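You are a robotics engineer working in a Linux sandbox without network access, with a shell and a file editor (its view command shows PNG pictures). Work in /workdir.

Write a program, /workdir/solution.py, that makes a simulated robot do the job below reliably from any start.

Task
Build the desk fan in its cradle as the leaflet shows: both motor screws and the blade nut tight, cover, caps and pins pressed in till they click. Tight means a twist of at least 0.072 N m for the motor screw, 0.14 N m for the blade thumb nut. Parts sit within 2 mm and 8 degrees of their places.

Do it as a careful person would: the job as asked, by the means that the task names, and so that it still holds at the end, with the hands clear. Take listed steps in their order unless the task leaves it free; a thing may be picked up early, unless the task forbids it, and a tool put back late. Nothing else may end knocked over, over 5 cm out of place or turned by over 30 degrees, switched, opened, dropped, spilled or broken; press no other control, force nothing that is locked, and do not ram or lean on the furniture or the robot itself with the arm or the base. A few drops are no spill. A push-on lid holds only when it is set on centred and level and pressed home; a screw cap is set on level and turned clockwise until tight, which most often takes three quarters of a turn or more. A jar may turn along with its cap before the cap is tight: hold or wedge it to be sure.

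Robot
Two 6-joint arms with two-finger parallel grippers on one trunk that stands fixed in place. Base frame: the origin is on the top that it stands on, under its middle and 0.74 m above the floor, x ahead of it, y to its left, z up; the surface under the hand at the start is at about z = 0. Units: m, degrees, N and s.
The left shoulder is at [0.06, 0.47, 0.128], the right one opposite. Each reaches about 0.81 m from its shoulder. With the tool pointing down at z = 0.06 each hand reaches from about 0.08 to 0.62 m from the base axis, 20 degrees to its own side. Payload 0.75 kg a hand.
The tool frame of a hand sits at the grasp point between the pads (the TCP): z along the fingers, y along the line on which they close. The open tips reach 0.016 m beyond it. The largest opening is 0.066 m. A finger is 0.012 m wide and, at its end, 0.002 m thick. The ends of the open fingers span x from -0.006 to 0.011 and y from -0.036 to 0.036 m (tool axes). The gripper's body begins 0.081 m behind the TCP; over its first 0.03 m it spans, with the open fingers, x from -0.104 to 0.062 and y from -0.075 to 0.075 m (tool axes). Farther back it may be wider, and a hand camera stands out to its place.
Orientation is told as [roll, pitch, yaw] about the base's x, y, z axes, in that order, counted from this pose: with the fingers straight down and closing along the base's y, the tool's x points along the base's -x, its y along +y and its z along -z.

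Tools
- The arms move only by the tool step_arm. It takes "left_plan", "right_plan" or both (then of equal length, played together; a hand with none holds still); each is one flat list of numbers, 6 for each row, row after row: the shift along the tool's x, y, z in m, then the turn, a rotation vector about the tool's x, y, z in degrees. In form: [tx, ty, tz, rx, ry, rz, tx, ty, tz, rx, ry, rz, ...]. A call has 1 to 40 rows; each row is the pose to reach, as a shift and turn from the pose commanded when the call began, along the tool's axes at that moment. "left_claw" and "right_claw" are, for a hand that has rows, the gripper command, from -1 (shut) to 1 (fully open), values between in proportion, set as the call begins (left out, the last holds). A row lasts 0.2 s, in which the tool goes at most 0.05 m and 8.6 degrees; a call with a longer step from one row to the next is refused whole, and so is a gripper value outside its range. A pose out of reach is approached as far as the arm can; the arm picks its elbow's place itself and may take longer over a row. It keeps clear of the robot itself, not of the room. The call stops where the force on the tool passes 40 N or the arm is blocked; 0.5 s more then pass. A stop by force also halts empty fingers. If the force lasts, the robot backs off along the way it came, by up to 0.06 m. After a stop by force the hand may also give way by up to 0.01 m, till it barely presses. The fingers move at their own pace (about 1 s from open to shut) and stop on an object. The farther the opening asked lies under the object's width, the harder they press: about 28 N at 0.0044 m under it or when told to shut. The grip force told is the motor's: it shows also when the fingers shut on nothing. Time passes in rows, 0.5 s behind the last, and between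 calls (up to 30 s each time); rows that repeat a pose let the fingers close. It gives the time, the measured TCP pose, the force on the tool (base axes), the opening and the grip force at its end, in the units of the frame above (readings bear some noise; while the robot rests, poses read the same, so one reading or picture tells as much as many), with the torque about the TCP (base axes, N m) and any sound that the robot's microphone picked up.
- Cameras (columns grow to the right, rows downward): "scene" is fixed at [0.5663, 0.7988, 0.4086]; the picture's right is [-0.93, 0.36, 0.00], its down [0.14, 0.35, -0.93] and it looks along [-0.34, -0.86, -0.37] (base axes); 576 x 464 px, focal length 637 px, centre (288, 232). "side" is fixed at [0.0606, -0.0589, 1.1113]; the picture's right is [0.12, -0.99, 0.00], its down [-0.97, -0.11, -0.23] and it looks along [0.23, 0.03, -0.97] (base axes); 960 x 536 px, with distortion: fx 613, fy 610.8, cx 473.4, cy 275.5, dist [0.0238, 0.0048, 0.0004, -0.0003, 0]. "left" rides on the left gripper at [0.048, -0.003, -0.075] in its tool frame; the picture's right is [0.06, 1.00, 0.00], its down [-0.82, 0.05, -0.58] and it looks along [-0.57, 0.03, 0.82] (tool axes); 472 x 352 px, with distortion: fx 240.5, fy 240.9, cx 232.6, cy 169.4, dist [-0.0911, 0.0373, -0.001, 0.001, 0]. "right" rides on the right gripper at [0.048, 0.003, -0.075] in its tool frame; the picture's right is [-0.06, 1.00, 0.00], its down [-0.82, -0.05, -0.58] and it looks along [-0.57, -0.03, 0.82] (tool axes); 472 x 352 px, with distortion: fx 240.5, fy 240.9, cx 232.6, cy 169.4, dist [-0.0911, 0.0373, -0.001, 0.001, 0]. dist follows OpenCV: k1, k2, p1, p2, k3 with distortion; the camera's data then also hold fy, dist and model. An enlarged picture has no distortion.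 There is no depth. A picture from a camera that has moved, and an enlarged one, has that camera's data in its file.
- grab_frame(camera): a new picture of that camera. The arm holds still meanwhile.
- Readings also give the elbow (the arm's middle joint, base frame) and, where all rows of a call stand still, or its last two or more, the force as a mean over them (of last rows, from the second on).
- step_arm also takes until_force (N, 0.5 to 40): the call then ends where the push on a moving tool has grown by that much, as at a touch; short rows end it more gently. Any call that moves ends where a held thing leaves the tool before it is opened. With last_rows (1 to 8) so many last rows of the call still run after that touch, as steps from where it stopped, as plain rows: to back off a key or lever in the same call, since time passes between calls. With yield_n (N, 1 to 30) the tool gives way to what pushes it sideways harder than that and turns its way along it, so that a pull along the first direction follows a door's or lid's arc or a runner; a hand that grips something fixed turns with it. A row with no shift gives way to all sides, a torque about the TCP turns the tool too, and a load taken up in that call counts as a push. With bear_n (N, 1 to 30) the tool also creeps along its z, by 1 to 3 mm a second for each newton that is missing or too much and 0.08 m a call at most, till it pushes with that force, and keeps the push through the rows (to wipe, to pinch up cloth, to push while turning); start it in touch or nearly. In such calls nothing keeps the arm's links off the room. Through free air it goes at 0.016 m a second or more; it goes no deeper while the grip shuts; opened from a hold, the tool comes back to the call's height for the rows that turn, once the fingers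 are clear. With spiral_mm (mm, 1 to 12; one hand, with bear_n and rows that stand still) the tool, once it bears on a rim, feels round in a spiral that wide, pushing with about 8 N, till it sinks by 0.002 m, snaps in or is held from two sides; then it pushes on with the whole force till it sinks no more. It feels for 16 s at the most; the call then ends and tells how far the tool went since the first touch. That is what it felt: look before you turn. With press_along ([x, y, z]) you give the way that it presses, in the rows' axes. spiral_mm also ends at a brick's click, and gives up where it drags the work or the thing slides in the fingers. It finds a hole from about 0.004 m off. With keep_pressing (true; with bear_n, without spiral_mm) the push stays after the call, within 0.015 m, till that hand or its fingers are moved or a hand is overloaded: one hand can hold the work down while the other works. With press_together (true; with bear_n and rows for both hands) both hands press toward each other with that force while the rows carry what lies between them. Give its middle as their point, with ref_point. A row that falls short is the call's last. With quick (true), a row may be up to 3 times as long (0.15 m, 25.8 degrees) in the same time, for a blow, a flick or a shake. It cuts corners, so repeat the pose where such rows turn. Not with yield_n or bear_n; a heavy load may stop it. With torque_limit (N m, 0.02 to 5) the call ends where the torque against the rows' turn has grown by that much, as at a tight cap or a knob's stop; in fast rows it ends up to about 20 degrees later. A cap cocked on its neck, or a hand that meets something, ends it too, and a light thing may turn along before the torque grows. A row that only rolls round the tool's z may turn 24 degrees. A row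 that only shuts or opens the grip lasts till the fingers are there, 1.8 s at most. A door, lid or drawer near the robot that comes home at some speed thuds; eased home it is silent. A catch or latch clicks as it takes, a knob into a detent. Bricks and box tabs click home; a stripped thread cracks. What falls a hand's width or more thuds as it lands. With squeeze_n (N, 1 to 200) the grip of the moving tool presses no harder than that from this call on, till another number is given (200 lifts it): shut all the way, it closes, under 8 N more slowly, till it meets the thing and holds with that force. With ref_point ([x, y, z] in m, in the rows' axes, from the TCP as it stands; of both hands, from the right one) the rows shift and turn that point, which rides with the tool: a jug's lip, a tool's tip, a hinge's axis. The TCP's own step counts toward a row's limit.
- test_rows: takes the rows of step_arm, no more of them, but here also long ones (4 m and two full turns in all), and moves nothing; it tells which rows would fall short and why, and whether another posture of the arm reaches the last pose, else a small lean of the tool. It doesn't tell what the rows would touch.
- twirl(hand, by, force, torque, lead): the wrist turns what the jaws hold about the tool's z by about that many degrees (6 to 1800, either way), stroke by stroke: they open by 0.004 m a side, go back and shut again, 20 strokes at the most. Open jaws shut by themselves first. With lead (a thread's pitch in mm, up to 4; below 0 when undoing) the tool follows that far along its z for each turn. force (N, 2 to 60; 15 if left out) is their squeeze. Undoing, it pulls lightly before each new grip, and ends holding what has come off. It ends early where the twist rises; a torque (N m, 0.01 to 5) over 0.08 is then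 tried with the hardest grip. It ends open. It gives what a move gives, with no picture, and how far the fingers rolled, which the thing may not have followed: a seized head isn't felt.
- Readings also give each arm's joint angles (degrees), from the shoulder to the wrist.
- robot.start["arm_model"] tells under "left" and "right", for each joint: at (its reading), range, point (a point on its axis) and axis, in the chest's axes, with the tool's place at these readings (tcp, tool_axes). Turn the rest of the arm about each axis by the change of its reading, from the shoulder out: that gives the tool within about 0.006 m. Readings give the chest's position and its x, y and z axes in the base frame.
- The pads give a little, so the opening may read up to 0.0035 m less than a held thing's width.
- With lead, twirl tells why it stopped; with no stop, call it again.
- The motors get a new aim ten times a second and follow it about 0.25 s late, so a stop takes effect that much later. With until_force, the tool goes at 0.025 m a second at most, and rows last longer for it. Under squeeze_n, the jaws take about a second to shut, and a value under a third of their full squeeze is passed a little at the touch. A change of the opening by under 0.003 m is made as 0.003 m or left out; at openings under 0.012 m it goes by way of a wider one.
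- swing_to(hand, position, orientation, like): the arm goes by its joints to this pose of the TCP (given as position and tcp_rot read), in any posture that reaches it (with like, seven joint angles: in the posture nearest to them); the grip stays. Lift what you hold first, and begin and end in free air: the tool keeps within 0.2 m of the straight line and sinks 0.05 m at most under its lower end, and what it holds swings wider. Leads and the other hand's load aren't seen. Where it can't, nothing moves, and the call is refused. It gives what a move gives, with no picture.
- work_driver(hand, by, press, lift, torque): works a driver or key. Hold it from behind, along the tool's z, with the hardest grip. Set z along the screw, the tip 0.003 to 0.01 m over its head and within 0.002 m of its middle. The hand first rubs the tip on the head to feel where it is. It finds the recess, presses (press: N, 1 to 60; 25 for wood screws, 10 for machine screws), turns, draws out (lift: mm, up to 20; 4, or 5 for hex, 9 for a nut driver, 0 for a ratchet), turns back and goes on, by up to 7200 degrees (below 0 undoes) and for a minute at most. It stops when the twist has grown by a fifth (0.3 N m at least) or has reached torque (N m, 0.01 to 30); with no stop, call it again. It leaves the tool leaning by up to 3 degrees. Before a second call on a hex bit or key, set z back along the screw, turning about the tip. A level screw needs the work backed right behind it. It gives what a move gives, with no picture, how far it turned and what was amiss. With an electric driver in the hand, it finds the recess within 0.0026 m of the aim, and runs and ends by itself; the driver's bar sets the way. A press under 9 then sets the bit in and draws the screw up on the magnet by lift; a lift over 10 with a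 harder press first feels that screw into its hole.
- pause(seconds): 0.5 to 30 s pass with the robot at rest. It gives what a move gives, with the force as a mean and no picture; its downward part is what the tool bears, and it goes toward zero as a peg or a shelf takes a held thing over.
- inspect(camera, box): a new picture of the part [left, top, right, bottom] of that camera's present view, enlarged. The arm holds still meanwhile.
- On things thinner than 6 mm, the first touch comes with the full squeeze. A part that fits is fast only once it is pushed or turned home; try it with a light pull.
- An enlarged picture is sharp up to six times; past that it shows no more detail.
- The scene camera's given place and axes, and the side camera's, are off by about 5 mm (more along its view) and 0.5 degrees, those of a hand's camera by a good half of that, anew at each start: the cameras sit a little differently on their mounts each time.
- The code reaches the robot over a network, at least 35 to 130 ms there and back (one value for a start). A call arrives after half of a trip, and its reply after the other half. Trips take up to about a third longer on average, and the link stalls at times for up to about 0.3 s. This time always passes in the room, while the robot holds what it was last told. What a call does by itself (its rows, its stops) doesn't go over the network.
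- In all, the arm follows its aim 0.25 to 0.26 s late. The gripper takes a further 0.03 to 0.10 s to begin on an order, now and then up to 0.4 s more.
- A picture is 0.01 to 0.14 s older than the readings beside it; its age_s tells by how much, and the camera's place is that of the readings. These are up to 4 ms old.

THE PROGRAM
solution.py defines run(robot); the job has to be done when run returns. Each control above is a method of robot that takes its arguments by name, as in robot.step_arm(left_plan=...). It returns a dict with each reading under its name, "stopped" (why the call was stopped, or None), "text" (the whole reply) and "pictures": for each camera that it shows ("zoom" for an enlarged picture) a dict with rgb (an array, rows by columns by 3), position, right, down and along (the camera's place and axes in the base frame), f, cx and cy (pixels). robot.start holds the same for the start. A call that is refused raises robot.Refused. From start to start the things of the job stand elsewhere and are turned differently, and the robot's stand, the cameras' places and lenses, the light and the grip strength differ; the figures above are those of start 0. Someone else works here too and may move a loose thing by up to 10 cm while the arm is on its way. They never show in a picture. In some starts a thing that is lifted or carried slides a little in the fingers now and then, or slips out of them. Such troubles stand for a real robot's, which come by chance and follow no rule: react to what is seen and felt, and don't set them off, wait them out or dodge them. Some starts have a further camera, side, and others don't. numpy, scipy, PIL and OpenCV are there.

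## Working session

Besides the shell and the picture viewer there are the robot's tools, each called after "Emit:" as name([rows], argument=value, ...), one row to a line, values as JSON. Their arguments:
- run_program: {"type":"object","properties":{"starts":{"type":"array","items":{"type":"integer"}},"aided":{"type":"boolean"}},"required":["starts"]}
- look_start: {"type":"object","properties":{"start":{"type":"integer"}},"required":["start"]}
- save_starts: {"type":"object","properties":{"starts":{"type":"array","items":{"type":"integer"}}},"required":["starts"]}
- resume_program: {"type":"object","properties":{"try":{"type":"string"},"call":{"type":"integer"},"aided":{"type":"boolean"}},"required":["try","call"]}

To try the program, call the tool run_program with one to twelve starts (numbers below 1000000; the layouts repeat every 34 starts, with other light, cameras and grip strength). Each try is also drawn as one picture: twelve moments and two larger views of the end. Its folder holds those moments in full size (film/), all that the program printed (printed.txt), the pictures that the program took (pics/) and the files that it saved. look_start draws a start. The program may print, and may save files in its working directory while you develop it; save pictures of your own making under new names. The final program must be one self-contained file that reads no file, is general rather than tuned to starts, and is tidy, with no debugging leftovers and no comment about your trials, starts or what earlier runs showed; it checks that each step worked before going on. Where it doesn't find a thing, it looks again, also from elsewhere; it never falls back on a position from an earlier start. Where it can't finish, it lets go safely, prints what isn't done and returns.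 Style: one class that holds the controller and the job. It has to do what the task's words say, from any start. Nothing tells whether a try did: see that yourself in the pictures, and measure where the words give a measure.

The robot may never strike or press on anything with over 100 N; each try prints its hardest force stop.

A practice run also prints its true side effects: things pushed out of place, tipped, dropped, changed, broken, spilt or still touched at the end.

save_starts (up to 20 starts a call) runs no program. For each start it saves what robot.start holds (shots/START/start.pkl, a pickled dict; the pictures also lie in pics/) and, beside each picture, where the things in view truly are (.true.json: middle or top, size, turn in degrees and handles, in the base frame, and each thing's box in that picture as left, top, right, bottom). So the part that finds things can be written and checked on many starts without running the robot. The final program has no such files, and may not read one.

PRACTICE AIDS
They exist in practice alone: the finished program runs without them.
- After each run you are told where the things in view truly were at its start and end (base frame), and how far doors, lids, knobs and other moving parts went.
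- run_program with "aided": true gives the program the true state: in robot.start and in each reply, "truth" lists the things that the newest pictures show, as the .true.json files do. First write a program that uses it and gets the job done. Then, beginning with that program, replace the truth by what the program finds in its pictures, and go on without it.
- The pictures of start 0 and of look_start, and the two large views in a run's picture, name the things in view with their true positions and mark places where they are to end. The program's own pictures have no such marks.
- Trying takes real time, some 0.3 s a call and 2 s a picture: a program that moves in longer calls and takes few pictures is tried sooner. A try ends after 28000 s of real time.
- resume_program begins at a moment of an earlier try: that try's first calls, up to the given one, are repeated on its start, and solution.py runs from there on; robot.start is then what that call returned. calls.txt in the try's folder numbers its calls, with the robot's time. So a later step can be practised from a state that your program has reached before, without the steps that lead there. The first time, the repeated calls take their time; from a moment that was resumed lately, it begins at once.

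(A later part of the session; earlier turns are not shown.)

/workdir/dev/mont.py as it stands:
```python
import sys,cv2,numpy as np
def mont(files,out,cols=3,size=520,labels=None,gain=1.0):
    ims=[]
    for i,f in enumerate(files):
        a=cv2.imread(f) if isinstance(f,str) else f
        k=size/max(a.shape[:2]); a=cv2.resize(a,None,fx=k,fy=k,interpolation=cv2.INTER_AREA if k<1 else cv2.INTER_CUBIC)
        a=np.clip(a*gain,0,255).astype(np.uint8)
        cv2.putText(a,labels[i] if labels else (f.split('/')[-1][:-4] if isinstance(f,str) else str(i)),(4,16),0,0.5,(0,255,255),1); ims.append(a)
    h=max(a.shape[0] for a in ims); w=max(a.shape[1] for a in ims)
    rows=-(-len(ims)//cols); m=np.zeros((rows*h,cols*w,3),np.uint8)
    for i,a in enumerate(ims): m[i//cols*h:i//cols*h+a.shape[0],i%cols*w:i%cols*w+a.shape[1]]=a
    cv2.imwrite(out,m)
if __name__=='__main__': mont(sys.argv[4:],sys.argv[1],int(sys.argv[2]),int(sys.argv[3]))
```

```bash
cd /workdir; cat src/12_parts.py; cat dev/run.py; ls runs | tail -20
```

```text
CORNERS = list(itertools.product((1, -1), repeat=2))


def cradle_drawing():
    faces = [(8, LIGHT, oblong(-79.5, 79.5, -111.5, 111.5)), (5.8, LIGHT, oblong(116.9, 149.2, -118, 118))]
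    angle = np.array([(77.65, 68.4), (77.65, 106.8), (40.4, 106.8), (40.4, 99.95), (70.8, 99.95), (70.8, 68.4)])
    tubes, lines = [], []
    for a, b in CORNERS:
        bracket = angle * (a, b)
        faces += [(8, DARK, bracket[::a * b]), (17, None, bracket)]
        lines.append((DARK, *np.c_[bracket[:3], [24.2] * 3][::a * b]))
    for y in range(-100, 101, 40):
        faces += [(30, None, disc(6.8, 133.05, y)), (5.8, DARK, disc(6.8, 133.05, y))]
        tubes.append(post(6.8, 5.8, 30, DARK, 133.05, y))
    return drawing(2.5, faces, tubes, lines)


def housing_drawing():
    shell = oblong(-70, 70, -99, 99, 6)
    faces = [(46, LIGHT, shell, oblong(-66.8, 66.8, -37.8, 95.7, 1), oblong(-66.8, 66.8, -95.7, -41, 1)),
             (0.9, GREEN, shell), (39, None, oblong(-69, 69, -98, -39)),
             (38.2, LIGHT, disc(66.6, 0, 29), disc(64.15, 0, 29)), (15.1, LIGHT, disc(17.3, 0, 29), disc(15, 0, 29))]
    faces += [(46, LIGHT, disc(7.5, 58 * a, 29 + 58 * b), disc(3.5, 58 * a, 29 + 58 * b)) for a, b in CORNERS]
    faces += [(22.2, LIGHT, disc(6.1, x, 29), disc(2.8, x, 29)) for x in (26, -26)]
    return drawing(1.5, faces)


def motor_drawing():
    ear = disc(7.2, 26)[np.r_[-22:23]]
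    faces = [(24.3, ANY, disc(13.2)), (24.3, None, disc(14)), (27.1, BRASS, disc(5.9)), (46, None, disc(3)),
             (0, DARK, disc(14))]
    lines = []
    for s in (1, -1):
        wing = np.vstack([(10, -9.1), (20, -7.1), ear, (20, 7.1), (10, 9.1)])
        faces.append((21.4, None, s * wing, disc(3.3, 26 * s)))
        lines += [(LIGHT, *np.c_[s * ear, [21.4] * len(ear)]), rim(LIGHT, 21.4, disc(3.3, 26 * s)[::-1]),
                  (LIGHT, (12 * s, -9.1 * s, 21.4), (20 * s, -7.1 * s, 21.4)),
                  (LIGHT, (20 * s, 7.1 * s, 21.4), (12 * s, 9.1 * s, 21.4))]
    return drawing(1, faces, [post(3, 29, 44, ANY)], lines)


def tipped_motor_drawing():
    tubes = [post(14, 1.3, 23.7, ANY), post(3, 27.4, 45.5, ANY), post(5.7, 24.3, 27.4, BRASS)]
    rims = [rim(ANY, z, disc(r)) for z, r in ((1.3, 14.1), (5, 14), (24.2, 13.6), (27.4, 5.7), (45.5, 2.9))]
    return drawing(1, (), tubes, rims)


def screw_drawing():
    rims = [rim(ANY, z, disc(r)) for z, r in ((17, 2.85), (17, 3.6), (15.7, 4.5), (12.9, 4.5), (0.8, 2.4))]
    return drawing(0.5, (), [post(4.5, 12.9, 15.7, ANY), post(2.48, 0.8, 12.9, ANY)], rims)


def rotor_drawing():
    blade = [(27, -17, 1.6), (49.2, -22.2, 1.6), (59.2, -14.7, 1.6), (59.9, 11.9, 10), (51.2, 16.9, 10), (13, 0.6, 10)]
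    lines = [(LIGHT, *edge) for edge in round_about(blade, 5) + round_about(np.c_[disc(13)[1:11], [10] * 10], 5)]
    faces = [(6, None, face) for face in round_about([(13, -4), (56, 0), (59.9, 11.9), (51.2, 16.9), (13, 0.6)], 5)]
    return drawing(1.5, faces + [(10, None, disc(13))], (), lines + [rim(LIGHT, 10, disc(3)[::-1])])


def nut_drawing():
    a = np.linspace(0, 2 * np.pi, 120, endpoint=False)
    lobes = (12.4 + 0.58 * np.cos(10 * a))[:, None] * np.c_[np.cos(a), np.sin(a)]
    return drawing(1, [(14, ORANGE, lobes), (2.5, ORANGE, lobes)], [post(12.8, 2.5, 14, ORANGE)])


def battery_drawing():
    return drawing(1.5, [(18, ROSY, oblong(-20.1, 20.1, -8.2, 8.2)), (17.5, None, oblong(-32.5, 32.5, -9.2, 9.2))],
                   [((-30, y, 9), (30, y, 9), 9.2, 9.2, TEAL) for y in (9.2, -9.2)])


def board_drawing():
    faces = [(1.6, GREEN, oblong(-22, 22, -17, 17), disc(1.9, 16), disc(1.9, -16)),
             (11, (1, -0.5, 0.5), disc(8.2)), (28, None, disc(2.9))]
    return drawing(1, faces, [post(2.9, 12, 25, BRASS)], [rim(BRASS, 28, disc(1.6))])


def cover_drawing():
    shell = oblong(-70, 70, -28.5, 28.5, 6)
    return drawing(1.5, [(19, LIGHT, shell, disc(4.2, 38, -1.6)), (6, LIGHT, shell)])


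def wheel_drawing():
    return drawing(1, [(13, ANY, disc(12.7)), (10, None, disc(14.2)), (0, ANY, disc(14.1))], [post(13.9, 0, 11, ANY)])


def guard_drawing():
    shell = oblong(-70, 70, -70, 70, 6)
    return drawing(1.5, [(19, LIGHT, shell, disc(64.1), *[disc(4.4, 58.2 * a, 58.2 * b) for a, b in CORNERS]),
                         (6, LIGHT, shell), (19, None, disc(65)), (28.2, LIGHT, disc(20.1), disc(16.5))])


def pin_drawing():
    tubes = [post(6.45, 23.5, 30.5, ANY), post(2.7, 2.6, 23.5, ANY), ((0, 0, 0), (0, 0, 2.6), 1.4, 2.7, ANY)]
    return drawing(0.8, (), tubes, [rim(ANY, 32, disc(5.4)), rim(ANY, 23.5, disc(6.45)), rim(ANY, 0, disc(1.4))])


def hub_drawing():
    pale = (0, 0.3, 0.7)
    return drawing(1.2, [(9.2, ORANGE, disc(19.1)), (5.8, ORANGE, disc(19.1))], (),
                   [rim(pale, 11, disc(11.4)), rim(pale, 11, disc(10.6)[::-1])])


def driver_drawing():
    """The electric driver, from the tip of its bit."""
    cross = np.vstack(round_about([(5, -1.2), (5, 1.2), (1.2, 1.2)], 4))
    pad = [(-20.3, y, z) for y, z in ((13, 126.1), (13, 190.3), (-13, 190.3), (-13, 126.1), (13, 126.1))]
    tubes = [post(5.9, 123, 210, BLUE, 14.6 * a, 14.8 * b) for a, b in CORNERS] + [post(3.3, 28, 58, ANY)]
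    lines = [rim(LIGHT, 220.8, cross), (BLUE, *pad), (ANY, *np.c_[disc(3.2)[24:49], [13.3] * 25]),
             (ANY, (0, 0, 0), (0, 0, 0.1))]
    return drawing(2, [(216, None, oblong(-19.8, 19.8, -20.2, 20.2, 5.5))], tubes, lines, 116)


def part(name, model, blocks, fold, level, hold, width, spare=16, closings=None, lies=(), holds=()):
    """A kind of part, with its origin in the middle of its underside.

    blocks: the room it takes, as in BENCH. fold: how often it repeats in a full turn (0: round).
    level: the height of its plainest edges as it lies on the bench.
    hold: where the fingers' ends go; width: how wide it is there; spare: how much wider they open.
    closings: the turns about z of the line on which they close, from y.
    lies: for a part with a head and a shank, how it may lie: the height of its middle and the tilt of its axis.
    holds: how it is then held, the first way to fit it and all to move it about: how far along its axis, the width
    there, how far under the axis (above it, the fingers close lengthwise), their greatest lean to its top, the cost.
    """
    balls = [np.c_[model.points, np.full(len(model.points), MM)][::max(len(model.points) // 70, 1)]]
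    balls += [np.linspace((*a, ra), (*b, rb), 4) for a, b, ra, rb, _ in model.tubes]
    balls = np.vstack(balls)
    return SimpleNamespace(name=name, model=model, blocks=np.array(blocks, float), balls=balls, fold=fold, level=level,
                           radius=(norm(balls[:, :2]) + balls[:, 3]).max(),
                           hold=np.array(hold) * MM, width=width * MM, spare=spare * MM, lies=lies, holds=holds,
                           closings=np.arange(0, 360, 15) if closings is None else closings)


def round_block(r, top):
    return 0, 0, 0, r, r, r, top


CRADLE = cradle_drawing()
LEAFLET = drawing(5, (), (), [(LIGHT, (85, 210, 152), (0, 210, 5), (0, -210, 5), (85, -210, 152))])
WHIRL = drawing(5, [(10, LIGHT, disc(61))])
ACROSS = (0, 180)
HOUSING = part("housing", housing_drawing(), [(0, 0, 0, 70, 99, 6, 46)], 1, 43, (0, 29, 6.5), 34.6,
               closings=(0, 180, 20, 160, 200, 340, 40, 140, 220, 320))
# Once the housing is in the cradle, the fingers may go between its walls.
HOLLOW = np.array([(0, 0, 0, 70, 99, 6, 3), (0, -68.5, 0, 69, 29.5, 0, 39), (0, 29, 0, 17.3, 17.3, 17.3, 15)]
                  + [(x, 0, 0, 1.6, 97, 0, 46) for x in (68.4, -68.4)]
                  + [(0, y, 0, 68, 1.6, 0, 46) for y in (97.4, -39.4, -97.4)]
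                  + [(58 * a, 29 + 58 * b, 0, 9, 9, 9, 46) for a, b in CORNERS]
                  + [(x, 29, 0, 6, 6, 6, 22) for x in (26, -26)]
                  + [(x, 29 + y, 30 * i, 1.4, 18, 0, 38) for i, (x, y) in enumerate(disc(65)[::6])])
MOTOR = part("motor", motor_drawing(), [round_block(14, 27), (0, 0, 0, 33.2, 7.2, 7, 21.4), round_block(3, 46)], 2, 23,
             (0, 0, 14.5), 28, closings=(0, 180, 12, 168, 192, 348))
TIPPED_MOTOR = part("tipped motor", tipped_motor_drawing(), [round_block(14, 46)], 0, 14, (0, 0, 37), 6, 12,
                    lies=[(14, 90), (22, 90)], holds=[(38, 6, 4, 50, 0), (9, 28, 3, 10, 3)])
SCREW = part("motor screw", screw_drawing(), [round_block(4.5, 17)], 0, 4, (0, 0, 12.5), 9, 10,
             lies=[(3.7, 80), (11.7, 80), (8.1, 180)], holds=[(14.3, 9, 3, 50, 0)])
BLADES = [(*apply(turn(z=yaw), (x, y, 0))[:2], yaw, length, width, 4, 10) for yaw in range(0, 360, 72)
          for x, y, length, width in ((49, -2.5, 11, 19.5), (29, -4, 10, 13))]
ROTOR = part("rotor", rotor_drawing(), [round_block(20, 10), *BLADES], 5, 6, (0, 0, 6), 26, 6)
NUT = part("blade nut", nut_drawing(), [round_block(13, 14)], 10, 13, (0, 0, 4), 25.5, closings=np.arange(0, 360, 18))
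BATTERY = part("battery", battery_drawing(), [(0, 0, 0, 33, 18.5, 6, 18)], 2, 13, (0, 0, 5.5), 37, closings=ACROSS)
BOARD = part("speed board", board_drawing(), [(0, 0, 0, 22, 17, 0, 13), round_block(3, 28)], 2, 3,
             (0, 0, 4.5), 16.4, 12)
COVER = part("battery cover", cover_drawing(), [(0, 0, 0, 70, 28.5, 6, 19)], 1, 19, (0, 0, 9), 57, 9, ACROSS)
WHEEL = part("speed wheel cap", wheel_drawing(), [round_block(14, 13)], 0, 11, (0, 0, 4), 27.6)
GUARD = part("front guard", guard_drawing(), [(0, 0, 0, 70, 70, 6, 19), round_block(20, 28)], 4, 21, (0, 0, 21.5), 40)
PIN = part("push pin", pin_drawing(), [round_block(6.5, 32)], 0, 5, (0, 0, 27), 12.9, 10,
           lies=[(5, 80), (13, 80), (8, 97), (11, 63), (16, 180)],
           holds=[(27, 12.9, 4.5, 50, 0), (27, 12.9, 2, 50, 3), (18, 5.4, 3.5, 50, 2), (10, 5.4, 2.5, 50, 4),
                  (5.5, 5.4, 2, 50, 6), (27.6, 9, -2.3, 50, 5)])
HUB = part("hub cap", hub_drawing(), [round_block(19.1, 11)], 0, 10, (0, 0, 4), 38.2)
DRIVER = part("electric driver", driver_drawing(), [(0, 0, 0, 21, 21, 5, 220)], 1, 220, (0, 0, 157), 42, 24)
"""development runner: builds the program from src/, logs, checkpoints"""
import sys,os,glob,pickle,traceback,time
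sys.path.insert(0,'/workdir/dev')
SRC=''.join(open(f).read() for f in sorted(glob.glob('/workdir/src/*.py')))
open('fan_built.py','w').write(SRC) if os.getcwd().startswith('/workdir/runs') else None
import linecache; linecache.cache['fan']=(len(SRC),None,SRC.splitlines(True),'fan')
exec(compile(SRC,'fan','exec'),globals())
np.set_printoptions(precision=2,suppress=True,linewidth=160)
RUN=os.path.basename(os.getcwd()); START=int(RUN.split('start')[-1].split('_')[0]) if 'start' in RUN else None
LOG=open('log.txt','w',buffering=1) if START is not None else sys.stdout
T0=time.time()
class Spy:
    def __init__(s,robot): s.r=robot; s.n=0; s.start=robot.start; s.Refused=robot.Refused; s.clock=robot.start.get('clock',0); s.truth=robot.start.get('truth')
    def __getattr__(s,k):
        f=getattr(s.r,k)
        def g(**a):
            out=f(**a); s.n+=1; s.clock=out.get('clock',s.clock)
            if out.get('truth') is not None: s.truth=out['truth']
            if out.get('stopped'): log('STOPPED',k,out['stopped'])
            for l in out.get('text','').split('\n'):
                if 'sound' in l or 'heard' in l or 'short' in l: log('TEXT',l)
            return out
        return g
SPY=None
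class Trouble(Exception):
    def __init__(s,*a): log('TROUBLE',*a); super().__init__(*a)
def log(*a): print(f'[{SPY.n if SPY else 0} {SPY.clock if SPY else 0:.0f}s {time.time()-T0:.0f}r]',*a,file=LOG)
def checkpoint(b,name):
    b.note(b.robot.pause(seconds=.5))
    d={k:v for k,v in b.__dict__.items() if k!='robot'}
    pickle.dump((SPY.n,d),open(f'/workdir/ck/{START}_{name}.pkl','wb')); log('CHECKPOINT',name,SPY.n); print('ck',name,RUN,SPY.n)
def begin(robot,name=None):
    global SPY
    SPY=Spy(robot)
    if name is None: return FanBuilder(SPY)
    b=FanBuilder.__new__(FanBuilder); SPY.n,d=pickle.load(open(f'/workdir/ck/{START}_{name}.pkl','rb')); b.__dict__.update(d); b.robot=SPY; b.note(robot.start); return b
def guarded(fn):
    def run(robot):
        try: fn(robot)
        except Exception:
            t=traceback.format_exc(); log(t); print('\n'.join(l for l in t.split('\n') if not set(l)<=set(' ^~'))[-700:])
    return run
# ---- parts survive pickling by name; pictures and fits are recorded
PARTS={v.name:v for v in list(globals().values()) if isinstance(v,SimpleNamespace) and hasattr(v,'closings')}
MODELS={**{n:p.model for n,p in PARTS.items()},'cradle':CRADLE,'whirl':WHIRL}
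class Pk(pickle.Pickler):
    def persistent_id(s,o):
        if isinstance(o,SimpleNamespace):
            if hasattr(o,'closings'): return ('p',o.name)
            if hasattr(o,'relief'): return ('m',next(n for n,m in MODELS.items() if m is o))
class Un(pickle.Unpickler):
    def persistent_load(s,k): return PARTS.get(k[1]) if k[0]=='p' else MODELS.get(k[1])
def dump(o,f):
    with open(f,'wb') as h: Pk(h).dump(o)
def load(f): return Un(open(f,'rb')).load()
def checkpoint(b,name):
    b.note(b.robot.pause(seconds=.5))
    dump((SPY.n,{k:v for k,v in b.__dict__.items() if k!='robot'}),f'/workdir/ck/{START}_{name}.pkl'); log('CHECKPOINT',name,SPY.n); print('ck',name,RUN,SPY.n)
def begin(robot,name=None):
    global SPY
    SPY=Spy(robot); record()
    if name is None: return FanBuilder(SPY)
    b=FanBuilder.__new__(FanBuilder); SPY.n,d=load(f'/workdir/ck/{START}_{name}.pkl'); b.heard=[]; b.__dict__.update(d); b.scenes={}; [a.__dict__.setdefault('adrift',False) for a in b.arms]; [t.__dict__.update({'tried':[],'pressed':False,'since':0,'fallen':False,**t.__dict__}) for t in b.things]; b.robot=SPY; b.note(robot.start); b.note_stands(); b.blocks['spares']=np.array(BENCH['spares'],float); [b.note_thing(t,t.pose) for t in b.things[:2] if t.pose is not None]; return b
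def P6(X): return step_of(X)/UNITS
def mname(m): return next((n for n,x in MODELS.items() if x is m),'?')
RECENT=[]
def flush(keep=0):
    while len(RECENT)>keep:
        p=RECENT.pop(0); q=SimpleNamespace(**p.__dict__); q.image=cv2.imencode('.jpg',np.clip(p.image+.5,0,255).astype(np.uint8),[1,97,cv2.IMWRITE_JPEG_SAMPLING_FACTOR,cv2.IMWRITE_JPEG_SAMPLING_FACTOR_444])[1]; q.slopes=None
        dump(q,f'p/{p.n:04d}.pkl')
def record():
    os.makedirs('p',exist_ok=True); snap,fit=FanBuilder.snap,FanBuilder.fit
    def snap2(s,*a,**k):
        p=snap(s,*a,**k); p.n=SPY.n; p.fits={}; RECENT.append(p); flush(12); return p
    def fit2(s,model,pictures,guess,slack,reach,screens=(),prior=None,**k):
        r=fit(s,model,pictures,guess,slack,reach,screens,prior,**k); n=mname(model)
        for p in pictures:
            if hasattr(p,'fits') and (n not in p.fits or r.merit>p.fits[n][0].merit): p.fits[n]=(r,list(screens),guess if prior is None else prior)
        return r
    FanBuilder.snap,FanBuilder.fit=snap2,fit2
def trace(name,show):
    f=getattr(FanBuilder,name)
    def g(s,*a,**k):
        r=f(s,*a,**k); log(name,*show(s,r,*a,**k)); return r
    setattr(FanBuilder,name,g)
def lastfit(part):
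    r=RECENT[-1].fits.get(part.name); return (f'share {r[0].share:.2f} ex {r[0].exact:.2f} n {r[0].count:.0f} moved',P6(inverse(r[2])@r[0].pose)) if r else ('nofit',)
def guarded(fn):
    def run(robot):
        try: fn(robot)
        except Exception:
            t=traceback.format_exc(); log(t); print('\n'.join(l for l in t.split('\n') if not set(l)<=set(' ^~'))[-700:])
        flush()
    return run
def things_from_truth(b):
    from truths import truth
    K=dict(housing=HOUSING,eared=MOTOR,screw=SCREW,rotor=ROTOR,nut=NUT,pack=BATTERY,board=BOARD,cover=COVER,wheel=WHEEL,guard=GUARD,pin=PIN,hub=HUB); b.things=b.things[:1]
    for t in truth(START)[0]:
        P=next((p for k,p in K.items() if k in t['name'] and 'driver' not in t['name']),None)
        if P is PIN: b.add_thing(P,lying(*t['w'][:2],t['yaw'],t['w'][2])@turn(y=80)@shift(z=-.016))
        elif P: b.add_thing(P,lying(*t['w'][:2],t['yaw']+180*(P is ROTOR),.021*(P is SCREW)))
TK={'housing':('housing',23.5),'motor':('eared',23),'tipped motor':('eared',23),'motor screw':('motor screw',8.5),'rotor':('rotor',5),'blade nut':('nut',7),'battery':('pack',9),'speed board':('board',14),'battery cover':('cover',9.5),'speed wheel cap':('wheel',6.5),'front guard':('guard',14),'push pin':('pin',16),'hub cap':('hub',5.5)}
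def err(part,pose):
    if not SPY.truth or part.name not in TK: return ()
    k,z=TK[part.name]; m=apply(pose,(0,0,z*MM))/MM; c=[np.array(t[1]) for t in T(k)]
    return ('ERR',np.round(m-min(c,key=lambda c:norm(c-m)),1)) if c else ()
def traces():
    trace('locate',lambda s,r,arm,t,*a,**k:(t.name,r,*lastfit(t.part),*err(t.part,t.pose)))
    trace('check_load',lambda s,r,arm,*a,**k:(arm.load.part.name,'w',arm.width,*lastfit(arm.load.part),*err(arm.load.part,s.tool(arm)@arm.load.pose)))
    trace('settle',lambda s,r,*a,**k:(f'{r:.2f}',))
    LIKE=[]; lk=FanBuilder.likeness
    def lk2(s,*a):
        r=lk(s,*a); LIKE.append(r[0]); return r
    FanBuilder.likeness=lk2
    def like():
        m=max(LIKE,default=0); LIKE.clear(); return f'like {m:.2f}'
    trace('examine',lambda s,r,p,m,*a,**k:(np.round(np.array(m)/MM),np.round(a[0]),a[1:],like(),'->',None) if r is None else (np.round(np.array(m)/MM),np.round(a[0]),a[1:],like(),'->',r.part.name,s.middle(r)/MM,f'tilt {tilt(r.pose):.0f} yaw {heading(r.pose):.0f}',*err(r.part,r.pose)))
    trace('changes',lambda s,r,t:(t.name,np.round(np.array(r)/MM).tolist()))
    enter('shove',lambda s,t,w:(t.name,))
    trace('plan_shove',lambda s,w,t:(None,) if w is None else (round(w.cost,1),w.arm.name,w.opening,apply(w.start,FINGER_ENDS)/MM,apply(w.end,FINGER_ENDS)/MM,f'lean {180-tilt(w.start):.0f}'))
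    enter('stand_up',lambda s,t:(t.name,))
    trace('lower',lambda s,r,arm,seat,*a:(f'{r:.1f}','off',P6(inverse(seat)@s.tool(arm)@arm.load.pose),'xy',((s.tool(arm)@arm.load.pose)[:2,3]-seat[:2,3])/MM))
    J=open('joints.txt','w',buffering=1); drive=FanBuilder.drive
    def drive2(s,arm,path,push=0.0,rest=0,learn=True,**k):
        a=s.angles(arm); drive(s,arm,path,push,rest,learn,**k)
        print(SPY.n,arm.name,sys._getframe(2).f_code.co_name,len(path),int(np.any(push)),*np.round(np.degrees(np.r_[a,path[-1],s.angles(arm),s.told_angles(arm,arm.aim)+arm.zeros]),3),file=J)
    FanBuilder.drive=drive2
    trace('thumb',lambda s,r,t,*a,**k:(t.name,s.snapped(t)))
    trace('detect',lambda s,r,p,*a,**k:(p.name,None if r is None else P6(r)))
    trace('roll',lambda s,r,arm,a,*x,**k:(f'{a:.0f} trail {r:.2f} j6 {np.degrees(arm.read[5]):.1f}',s.reply[arm.name+'_wrist_torque'],arm.width))
    trace('anchor',lambda s,r,arm:(arm.name,arm.adrift,np.degrees(arm.read-s.told_angles(arm,arm.aim)),s.reply[arm.name+'_wrist_torque']))
    trace('tighten',lambda s,r,*a,**k:(r,))
    enter('pick',lambda s,arm,t,g:(t.name,arm.name,'rough' if g.rough else '',f'lean {180-tilt(t.pose@g.pose):.0f} at',P6(t.pose)[:3]))
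    enter('insert',lambda s,arm,g,p,*a:(arm.load.part.name,P6(g.pose@p)))
    enter('set_aside',lambda s,t,*a,**k:(t.name,))
    enter('find',lambda s,t,*a,**k:(t.name,))
    enter('recover',lambda s:())
    press=FanBuilder.press
    def press2(s,*a,**k):
        hs=[]
        try:
            for h in press(s,*a,**k): hs.append(round(float(h),1)); yield h
        finally: log('press',hs)
    FanBuilder.press=press2
def enter(name,show):
    f=getattr(FanBuilder,name)
    def g(s,*a,**k):
        log('>>',name,*show(s,*a,**k)); return f(s,*a,**k)
    setattr(FanBuilder,name,g)
KEYS='cal survey clear housing motor screws tight rotor nut battery board cover wheel guard pins hub'.split()
class Abort(Exception): pass
def job(robot,after=None,until='hub',limit=2,prep=None):
    b=begin(robot,after); traces(); cks=[]; count=[0]; rec=FanBuilder.recover
    def rec2(s):
        count[0]+=1
        if count[0]>limit: raise Abort()
        return rec(s)
    FanBuilder.recover=rec2
    if prep: prep(b)
    try:
        for key,(name,step) in list(zip(KEYS,b.steps().items()))[KEYS.index(after)+1 if after else 0:KEYS.index(until)+1]:
            log('=====',name); step()
            b.note(b.robot.pause(seconds=.5)); dump((SPY.n,{k:v for k,v in b.__dict__.items() if k not in('robot','scenes')}),f'/workdir/ck/{START}_{key}.pkl')
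            log('CHECKPOINT',key,SPY.n); cks.append(f'{key}:{SPY.n}')
            open('/workdir/ck/index.txt','a').write(f'{START} {key} {RUN} {SPY.n}\n')
        if until=='hub':
            for arm in b.arms: b.park(arm)
    except Abort: print('ABORT')
    finally: print(RUN,'last ck',cks[-1:] )
    return b
def tr(k): return [(t['centre'],t['yaw'],t['tilt']) for t in SPY.truth or () if k in t['name']]
def claw_trace():
    f=FanBuilder.set_claw
    def g(s,arm,width,**k):
        a=s.tool(arm); f(s,arm,width,**k); log('claw',arm.name,f'{width/MM:.1f} -> {arm.width/MM:.1f} F',s.reply[arm.name+'_finger_force'],'ends',apply(a,FINGER_ENDS)/MM,'then',P6(inverse(a)@s.tool(arm))[:3])
    FanBuilder.set_claw=g
def T(k):
    """truth in the cradle frame (mm), as last seen"""
    from truths import truth
    off=truth(START)[1]
    return [(t['name'],np.round((np.array(t['centre'])-off)/MM,1).tolist(),t['yaw'],t['tilt']) for t in SPY.truth or () if k in t['name']]
def peek(b,arm,thing,*keys):
    b.picture(arm,[thing.pose[:3,3]],45); log('PEEK',thing.name,P6(thing.pose),*[T(k) for k in keys])

def drop_test(names,spread=25,seed=0,height=(0,25),centre=None):
    """lets go of each named part once over its place, as if it had slipped"""
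    rng=np.random.default_rng(seed+(START or 0)); left=list(names); ins=FanBuilder.insert
    def ins2(s,arm,guide,place,entry,proud):
        load=arm.load
        if load.part.name in left and guide is not BENCH_TOP or load.part is HOUSING and 'housing' in left:
            left.remove(load.part.name)
            for _ in range(50):
                off=rng.normal(0,spread,2)*MM; X=shift(*off,(entry+22+rng.uniform(*height))*MM)@guide.pose@place@turn(z=rng.normal(0,15))@inverse(load.pose)
                q=posture(arm.base,X)
                if q is not None and s.room(arm,q).min()>.008: break
            s.travel(arm,X,rest=1); s.set_claw(arm,min(arm.width+.012,.066)); s.robot.pause(seconds=1.5); s.picture(arm)
            log('DROPPED',load.part.name,apply(s.tool(arm)@load.pose,load.part.model.middle)/MM,'truth',T(TK[load.part.name][0])); s.set_claw(arm,0)
            raise Trouble('test drop of '+load.part.name)
        return ins(s,arm,guide,place,entry,proud)
    FanBuilder.insert=ins2

import builtins
def print(*a,**k):
    e=sys.exc_info()[1]
    if e is not None and not isinstance(e,(Trouble,Abort)) and 'file' not in k: builtins.print(traceback.format_exc(),file=LOG)
    builtins.print(*a,**k)
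087_start109
087_start110
087_start111
087_start112
087_start113
087_start86
088_start114
088_start115
088_start116
088_start117
088_start118
088_start119
088_start120
089_start24
089_start25
089_start26
089_start27
089_start28
090_start26
091_start28
```

```bash
cd /workdir; ls -la runs/090_start26 runs/091_start28 runs/089_start26 | head -50; cat runs/089_start26/printed.txt; cat runs/089_start28/printed.txt; cat runs/089_start24/printed.txt
```

```text
runs/089_start26:
total 1528
drwxr-xr-x   4 agent agent    4096 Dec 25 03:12 .
drwxr-xr-x 190 agent agent    4096 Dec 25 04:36 ..
-rw-r--r--   1 agent agent   10303 Jan  1  1970 calls.txt
drwxr-xr-x   2 agent agent    4096 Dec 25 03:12 film
-rw-r--r--   1 agent agent 1378944 Jan  1  1970 film.png
drwxr-xr-x   2 agent agent   20480 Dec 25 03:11 pics
-rw-r--r--   1 agent agent     384 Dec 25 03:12 printed.txt
-rw-r--r--   1 agent agent  133336 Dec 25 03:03 solution.py

runs/090_start26:
total 12
drwxr-xr-x   3 agent agent 4096 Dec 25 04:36 .
drwxr-xr-x 190 agent agent 4096 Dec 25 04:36 ..
drwxr-xr-x   2 agent agent 4096 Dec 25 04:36 pics

runs/091_start28:
total 12
drwxr-xr-x   3 agent agent 4096 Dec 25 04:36 .
drwxr-xr-x 190 agent agent 4096 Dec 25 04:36 ..
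drwxr-xr-x   2 agent agent 4096 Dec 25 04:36 pics
768 s: out of the left arm's reach
776 s: out of the left arm's reach
785 s: out of the left arm's reach
794 s: out of the left arm's reach
803 s: out of the left arm's reach
812 s: out of the left arm's reach
Not done (out of the left arm's reach): tightening the motor screws, rotor, blade nut, battery, speed board, battery cover, speed wheel cap, front guard, push pins, hub cap.
2028 s: the push pin wasn't found
3608 s: the push pin wasn't found
5317 s: the push pin wasn't found
6818 s: the push pin wasn't found
8369 s: the push pin wasn't found
9884 s: the push pin wasn't found
9884 s: the push pin wasn't found
9912 s: something holds the right arm back
9958 s: something holds the right arm back
10116 s: the motor isn't where it was
10246 s: something holds the left arm back
10304 s: something holds the right arm back
10362 s: something holds the left arm back
10549 s: stopped in row 17 (left hand): the held thing left the tool; the commanded pose is now the measured one
10702 s: the fingers missed the tipped motor
Not done (the fingers missed the tipped motor): motor, setting the motor screws, tightening the motor screws, rotor, blade nut, battery, speed board, battery cover, speed wheel cap, front guard, push pins, hub cap.
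1163 s: the rotor isn't where it was
1740 s: stopped in row 2 (right hand): the force on the tool passed its limit at 40 N (the readings are from after the stop); the commanded pose is now the measured one
The fan is built.
```

```bash
cd /workdir; cat src/20_robot.py
```

```text
class FanBuilder:
    def __init__(self, robot):
        self.robot, self.reply = robot, robot.start
        self.random = np.random.default_rng(0)
        self.blocks = {name: np.array(blocks, float) for name, blocks in BENCH.items()}
        self.left, self.right = self.arms = [self.new_arm("left", 1), self.new_arm("right", -1)]
        self.things, self.heard, self.scenes, self.shaft = [], [], {}, None
        self.add_thing(DRIVER, shift(-0.0045, 0.424, 0.006))
        self.note(robot.start)
        self.note_stands()

    def new_arm(self, name, side):
        lens = self.reply["pictures"][name]
        arm = SimpleNamespace(name=name, side=side, stand=shift(0.06, side * 0.47, 0.128), load=None,
                              signs=np.array([-side, 1, 1, -side, 1, -side]), aim=self.told_pose(name),
                              lag=np.array([PLAY, -PLAY]), way=np.zeros(6, int), errors=np.zeros(18), sights=[],
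                              size=np.array(lens["rgb"].shape[1::-1]), lens=lens,
                              parked=PARKED * (side, 1, 1, 1, 1, 1), adrift=False)
        arm.told_mount = inverse(arm.aim) @ self.told_camera(lens)
        arm.base, arm.zeros, arm.mount = self.geometry(arm, arm.errors)
        return arm

    # -------------------------------------------------------------- readings

    def told_pose(self, name):
        pose = shift(*self.reply[name + "_position"])
        pose[:3, :3] = Rotation.from_euler("xyz", self.reply[name + "_tcp_rot"], degrees=True).as_matrix()
        return pose @ DOWN

    @staticmethod
    def told_camera(shot):
        pose = shift(*shot["position"])
        pose[:3, :3] = Rotation.from_matrix(np.c_[shot["right"], shot["down"], shot["along"]]).as_matrix()
        return pose

    @staticmethod
    def geometry(arm, errors):
        """The shoulder's pose in the cradle's frame, the joint zeros and the camera's mount."""
        return shift(-0.293, 0.02) @ arm.stand @ motion(errors[:6]), errors[6:12], arm.told_mount @ motion(errors[12:])

    def told_angles(self, arm, pose):
        """The read joint angles, sharpened by a read tool pose."""
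        angles = np.radians(np.delete(self.reply[arm.name + "_joint angles"], 2)) * arm.signs
        frames = chain(arm.stand, angles)
        miss = np.r_[pose[:3, 3] - frames[6, :3, 3], step_of(pose @ inverse(frames[6]))[3:]]
        weight = np.array([20, 20, 20, 3, 3, 3])
        rows = np.r_[jacobian(frames, pose[:3, 3]) * weight[:, None], np.eye(6)]
        return angles + np.linalg.lstsq(rows, np.r_[miss * weight, np.zeros(6)], rcond=None)[0]

    def note(self, reply):
        self.reply = reply
        self.heard.append(reply.get("heard") or "")
        for arm in self.arms:
            arm.read = self.told_angles(arm, self.told_pose(arm.name))
            arm.width = reply[arm.name + "_width"]
        return reply

    def note_stands(self):
        middle = (self.left.base[:2, 3] + self.right.base[:2, 3]) / 2 / MM
        self.blocks["pole"] = np.array([(middle[0] - 60, middle[1], 0, 58, 58, 58, 40),
                                        (middle[0] - 70, middle[1], 0, 40, 30, 10, 2000)])
        for arm in self.arms:
            x, y = arm.base[:2, 3] / MM
            self.blocks[arm.name + " base"] = np.array([(x, y, 0, 104, 104, 90, 25), (x, y, 0, 72, 72, 72, 160),
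                                                        (x - 140, y, 0, 60, 50, 0, 90)])

    @staticmethod
    def angles(arm):
        return arm.read + arm.zeros

    def tool(self, arm):
        """Where the tool truly is, in the cradle's frame."""
        return chain(arm.base, self.angles(arm))[6]

    def other(self, arm):
        return self.right if arm is self.left else self.left

    # ------------------------------------------------------------ clearances

    @staticmethod
    def balls(arm, angles, width, load):
        """Centres (posture, ball) and radii of the arm's body, then its fingers, then its load."""
        fingers = np.vstack([(FINGER * MM + (0, width / 2, 0, 0)) * (1, side, 1, 1) for side in (1, -1)])
        balls = [BODY[:, 1:] * MM, fingers]
        if load is not None:
            balls.append(np.c_[apply(load.pose, load.part.balls[:, :3]), load.part.balls[:, 3]])
        balls = np.vstack(balls)
        owners = np.r_[BODY[:, 0], np.full(len(balls) - len(BODY), 6)].astype(int)
        frames = chain(arm.base, np.atleast_2d(angles))[:, owners]
        return np.einsum("nbij,bj->nbi", frames[..., :3, :3], balls[:, :3]) + frames[..., :3, 3], balls[:, 3]

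    def gaps(self, centres, ignore=(), blocks=None):
        """The distance from each point to the nearest block."""
        if blocks is None:
            blocks = np.vstack([blocks for name, blocks in self.blocks.items() if name not in ignore])
        x, y, yaw, length, width, corner, top = (blocks * (MM, MM, DEG, MM, MM, MM, MM)).T
        dx, dy = centres[..., :1] - x, centres[..., 1:2] - y
        u = np.abs(dx * np.cos(yaw) + dy * np.sin(yaw)) - length + corner
        v = np.abs(dy * np.cos(yaw) - dx * np.sin(yaw)) - width + corner
        beside = np.hypot(np.maximum(u, 0), np.maximum(v, 0)) + np.minimum(np.maximum(u, v), 0) - corner
        above = centres[..., 2:] - top
        inside = np.minimum(np.maximum(beside, above), 0)
        return (np.hypot(np.maximum(beside, 0), np.maximum(above, 0)) + inside).min(-1)

    def clearance(self, arm, angles, width=None, load=None, touching=None, alone=False):
        """For each posture the least gaps of the arm's body and of its fingers with their load.

        touching: the blocks that fingers and load may touch, as they then may the table.
        """
        width = arm.width if width is None else width
        centres, radii = self.balls(arm, angles, width, load)
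        count = len(BODY)
        body = np.minimum(self.gaps(centres[:, :count]), centres[:, :count, 2])
        tips = self.gaps(centres[:, count:], touching or ())
        gaps = np.c_[body, np.minimum(tips, centres[:, count:, 2]) if touching is None else tips] - radii
        hand, upper = slice(11, None), slice(0, 3)
        own = norm(centres[:, hand, None] - centres[:, None, upper]) - radii[hand, None] - radii[upper]
        gaps[:, hand] = np.minimum(gaps[:, hand], own.min(2))
        if norm(centres[:, count, :2] - arm.base[:2, 3]).min() < 0.25:
            told = self.balls(arm, angles - arm.zeros, width, None)[0][:, hand] - (*arm.base[:2, 3], 0)
            barred = (self.gaps(told, blocks=KEEP_OUT) - radii[hand][:told.shape[1]]).min(1)
            gaps[:, 1] = np.minimum(gaps[:, 1], barred)
        if not alone:
            mate = self.other(arm)
            others, sizes = self.balls(mate, self.angles(mate), mate.width, mate.load)
            near = norm(others[0, :, None] - centres[:, 13]).min(1) < 0.5
            if near.any():
                apart = norm(centres[:, :, None] - others[0, near]) - sizes[near] - radii[:, None]
                gaps = np.minimum(gaps, apart.min(2) - 8 * MM)
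        frames = chain(arm.base, np.atleast_2d(angles))
        gaps[:, 0] = ((frames[:, 4, :3, 3] - frames[:, 0, :3, 3]) * frames[:, 0, :3, 0]).sum(1) - WRIST_OUT
        return gaps[:, :count].min(1), gaps[:, count:].min(1)

    def room(self, arm, angles, **options):
        return np.minimum(*self.clearance(arm, angles, load=arm.load, **options))

    # ---------------------------------------------------------------- moving

    @staticmethod
    def spread_out(arm, corners, stride):
        """Postures along the joint-space path, at most a stride (m, or 3 rad per m) apart."""
        path = [corners[0]]
        for start, end in zip(corners, corners[1:]):
            tools = chain(arm.base, np.linspace(start, end, 9))[:, 6]
            turns = norm(np.diff(tools[:, :3, :3], axis=0).reshape(8, 9)) / np.sqrt(2)
            longest = max(norm(np.diff(tools[:, :3, 3], axis=0)).max(), turns.max() / 3, np.abs(end - start).max() / 32)
            path += list(np.linspace(start, end, int(8 * longest / stride) + 2)[1:])

    def route(self, arm, goal, margin=18 * MM):
        """The corners of a free joint-space path to the goal."""
        start = self.angles(arm)
        ends = self.room(arm, [start, goal])

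        def free(corners):
            path = self.spread_out(arm, corners, 0.02)
            away = [np.abs(path - end).max(1) * 0.08 for end in (start, goal)]
            needed = np.minimum(margin, np.minimum(ends[0] + away[0], ends[1] + away[1]) - 2 * MM)
            return (self.room(arm, path) > needed).all()

        def lifted(angles, height):
            higher = posture(arm.base, raised(chain(arm.base, angles)[6], height))
            return angles - (0, height * 2, 0, 0, 0, 0) if higher is None else higher

        if free([start, goal]):
            return [start, goal]
        hubs = np.array([lifted(end, height) for end in (start, goal) for height in (0.04, 0.1, 0.18)])
        centres = np.vstack([hubs, hubs[[1, 4]].mean(0), start, goal, arm.parked])
        outward, inward, tried = [], [], set()
        for spread in (0.1, 0.15, 0.2, 0.3, 0.4, 0.5, 0.6):
            hubs = hubs[self.room(arm, hubs) > min(margin, ends.min() + 5 * MM)]
            outward += [tuple(hub) for hub in hubs if free([start, hub])]
            inward += [tuple(hub) for hub in hubs if free([hub, goal])]
            ways = [np.array([start, *pair, goal]) for pair in set(itertools.product(outward, inward)) - tried]
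            for way in sorted(ways, key=lambda way: norm(np.diff(way, axis=0)).sum())[:40]:
                tried.add((tuple(way[1]), tuple(way[2])))
                if free(way[1:3]):
                    return way
            hubs = np.clip(self.random.normal(np.tile(centres, (3, 1)), spread), LOWEST, HIGHEST)
        raise Trouble(f"no free way for the {arm.name} arm")

    def step(self, arm, rows, **options):
        try:
            reply = self.note(self.robot.step_arm(**{arm.name + "_plan": rows}, **options))
        except self.robot.Refused as refusal:
            raise Trouble(f"a move was refused: {refusal}") from refusal
        if reply["stopped"] or "out of reach" in reply["text"]:
            self.halt(reply["stopped"] or f"the {arm.name} arm fell short")

    def halt(self, reason):
        for arm in self.arms:
            arm.aim, arm.adrift = self.told_pose(arm.name), True
        raise Trouble(reason)

    def anchor(self, arm):
        """Makes the robot's aim known again after a stop, by a swing to where the arm is."""
        orientation = Rotation.from_matrix((arm.aim @ DOWN)[:3, :3]).as_euler("xyz", degrees=True)
        with contextlib.suppress(self.robot.Refused):
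            reply = self.robot.swing_to(hand=arm.name, position=arm.aim[:3, 3].tolist(),
                                        orientation=orientation.tolist(),
                                        like=list(self.reply[arm.name + "_joint angles"]))
            arm.adrift = bool(self.note(reply)["stopped"])

    def send(self, arm, poses, **options):
        """Commands the poses, given as the robot reads them, one to a row."""
        if arm.adrift:
            self.anchor(arm)
        while poses:
            rows = [step_of(inverse(arm.aim) @ pose) / (1, 1, 1, DEG, DEG, DEG) for pose in poses[:40]]
            rows = list(itertools.takewhile(lambda row: norm(row[3:]) < 165, rows))
            self.step(arm, np.ravel(rows).tolist(), **options)
            arm.aim, poses = poses[len(rows) - 1], poses[len(rows):]

    def aim_at(self, arm, aims, **options):
        """Commands the joint angles, given as the robot reads them."""
        poses = [arm.aim]
        for pose in chain(arm.stand, aims)[:, 6]:
            step = step_of(inverse(poses[-1]) @ pose)
            count = int(max(norm(step[:3]) / 0.049, norm(step[3:]) / (8.5 * DEG))) + 1
            poses += [blend(poses[-1], pose, (i + 1) / count) for i in range(count)]
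        self.send(arm, poses[1:], **options)

    def drive(self, arm, path, push=0.0, rest=0, learn=True, **options):
        """Runs through the postures, each joint aimed ahead by what friction holds it back."""
        aims, before = [], self.angles(arm)
        for angles in path:
            change = angles - before
            arm.way = np.where(np.abs(change) > 0.08 * DEG, change > 0, arm.way).astype(int)
            aims.append(angles - arm.zeros - arm.lag[arm.way, range(6)])
            before = np.where(np.abs(change) > 0.08 * DEG, angles, before)
        aims[-1] = aims[-1] + push
        self.aim_at(arm, aims + aims[-1:] * rest, **options)
        if np.abs(self.angles(arm) - path[-1]).max() > 15 * DEG:
            self.halt(f"the {arm.name} arm didn't follow")
        if learn:
            miss = np.clip(self.angles(arm) - path[-1], -1.2 * DEG, 1.2 * DEG)
            arm.lag[arm.way, range(6)] += 0.55 * miss
            arm.lag[1 - arm.way, range(6)] += 0.25 * miss
            middle, play = arm.lag.mean(0), np.clip((arm.lag[0] - arm.lag[1]) / 2, 0.5 * PLAY, 1.6 * PLAY)
            arm.lag = np.array([middle + play, middle - play])

    def travel(self, arm, pose, rest=1):
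        """Takes the tool to the pose through free air."""
        goal = pose if np.ndim(pose) == 1 else posture(arm.base, pose)
        if goal is None:
            raise Trouble(f"out of the {arm.name} arm's reach")
        path = self.spread_out(arm, self.route(arm, goal), 0.04 if arm.load is None else 0.018)
        ease = [path[-1] + (path[-2] - path[-1]) * 0.25] if len(path) > 2 else []
        self.drive(arm, [*path[1:-1], *ease, goal], rest=rest)

    def line(self, arm, pose, stride):
        start = self.tool(arm)
        step = step_of(inverse(start) @ pose)
        count = int(max(norm(step[:3]), norm(step[3:]) / 4) / stride) + 1
        path = [posture(arm.base, blend(start, pose, (i + 1) / count)) for i in range(count)]
        if path[-1] is None:
            raise Trouble(f"out of the {arm.name} arm's reach")
        return [angles for angles in path if angles is not None]

    def glide(self, arm, pose, stride=0.012, **options):
        """Takes the tool straight to the pose."""
        self.drive(arm, self.line(arm, pose, stride), **options)

    def settle(self, arm, pose, within=0.5, point=FINGER_ENDS, height=1.2, tries=10):
        """Nudges the arm till a point of the tool is that near (mm) to its place, sideways and in height."""
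        lag, stuck, before = arm.lag.copy(), 0, 0
        for attempt in range(tries + 1):
            miss = (apply(self.tool(arm), point) - apply(pose, point)) / MM
            stuck, before = (stuck + 1) * (norm(miss) > max(6, 0.85 * before)), norm(miss)
            if stuck > tries // 3:
                arm.lag = lag
                raise Trouble(f"something holds the {arm.name} arm back")
            if norm(miss[:2]) < within and abs(miss[2]) < height or attempt == tries:
                return norm(miss[:2])
            self.glide(arm, pose, rest=1)

    def roll(self, arm, angle, stride=23, rest=0, sink=0.0, **options):
        """Turns the last joint alone, clockwise as seen from behind; returns how far it trails (degrees)."""
        shares = np.linspace(0, 1, int(abs(angle) / stride) + 2)[1:].tolist() + [1] * rest
        self.send(arm, [arm.aim @ turn(z=angle * share) @ shift(z=sink * share) for share in shares], **options)
        return np.degrees(self.told_angles(arm, arm.aim)[5] - arm.read[5])

    def set_claw(self, arm, width):
        self.step(arm, [0.0] * 6, **{arm.name + "_claw": float(np.clip(2 * width / OPEN - 1, -1, 1))})

    def park(self, arm):
        if np.abs(self.angles(arm) - arm.parked).max() > 4 * DEG:
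            self.travel(arm, arm.parked, rest=0)

    def pushing(self, arm, point, force):
        """The joint offsets that make the arm push down at a point with that force."""
        return -force * jacobian(chain(arm.base, self.angles(arm)), point)[2] / STIFFNESS

    def relax(self, arm):
        """Aims the arm at where it is, so that it pushes no more."""
        self.drive(arm, [self.angles(arm)], push=arm.lag[arm.way, range(6)] - arm.lag.mean(0), rest=1, learn=False)

    def press(self, arm, goal, point, forces, rest=3):
        """Pushes down with each force in turn, keeping the tool plumb with the goal; yields after each.

        point: where it pushes, in the tool's frame. What it yields is how far (mm) that is above its goal.
        """
        def height():
            return apply(self.tool(arm), point)[2] - apply(goal, point)[2]

        trim = np.zeros(6)
        for force in forces:
            plumb = posture(arm.base, raised(goal, height()))
            if plumb is None:
                raise Trouble(f"out of the {arm.name} arm's reach")
            trim = np.clip(trim + 0.7 * (plumb - self.angles(arm)), -1.5 * DEG, 1.5 * DEG)
            push = self.pushing(arm, apply(goal, point), force)
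            friction = arm.lag.mean(0) + np.array([0, -1, -1, 0, 0, 0]) * np.sign(push) * PLAY
            self.aim_at(arm, [plumb - arm.zeros - friction + push + trim] * (1 + rest))
            yield height() / MM
```

```bash
cd /workdir; ls runs/090_start26/pics runs/091_start28/pics; sed -n 465,490p runs/089_start26/calls.txt; python3 dev/shots.py 089_start26 740 815 2 700; cat dev/shots.py
```

```text
runs/090_start26/pics:
000_left.json
000_left.png
000_right.json
000_right.png
000_scene.json
000_scene.png
000_side.json
000_side.png

runs/091_start28/pics:
000_left.json
000_left.png
000_right.json
000_right.png
000_scene.json
000_scene.png
000_side.json
000_side.png
465 755.2 s step_arm
466 756.3 s step_arm
467 757.3 s step_arm
468 759.3 s step_arm
469 759.4 s inspect
470 759.8 s inspect
471 761.3 s step_arm
472 765.5 s step_arm
473 765.6 s inspect
474 767.7 s step_arm
475 768.7 s step_arm
476 769.5 s step_arm
477 771.4 s step_arm
478 773.2 s step_arm
479 775.2 s step_arm
480 776.0 s step_arm
481 777.1 s step_arm
482 777.9 s step_arm
483 779.7 s step_arm
484 781.5 s step_arm
485 783.9 s step_arm
486 784.7 s step_arm
487 785.9 s step_arm
488 786.7 s step_arm
489 788.5 s step_arm
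490 790.3 s step_arm
234 234 7
"""shots.py RUN t0 t1 [cols size every]: the program's own pictures between two robot times"""
import glob,cv2,sys,os
sys.path.insert(0,'/workdir/dev')
from mont import mont
run=sys.argv[1]; t0,t1=map(float,sys.argv[2:4]); a=list(map(int,sys.argv[4:]))+[6,250,1][len(sys.argv)-4:]
ins=[(int(c[0]),float(c[1])) for c in (l.split() for l in open(f'/workdir/runs/{run}/calls.txt')) if c[-1]=='inspect']
F=sorted(glob.glob(f'/workdir/runs/{run}/pics/*_zoom.png'),key=lambda f:int(os.path.basename(f).split('_')[0]))
S=[(n,t,f) for (n,t),f in zip(ins,F) if t0<=t<=t1][::a[2]]; print(len(ins),len(F),len(S)); S=S[:36]
mont([cv2.imread(f) for _,_,f in S],'/workdir/v/a.png',a[0],a[1],[f'{n} {t}' for n,t,_ in S])
```

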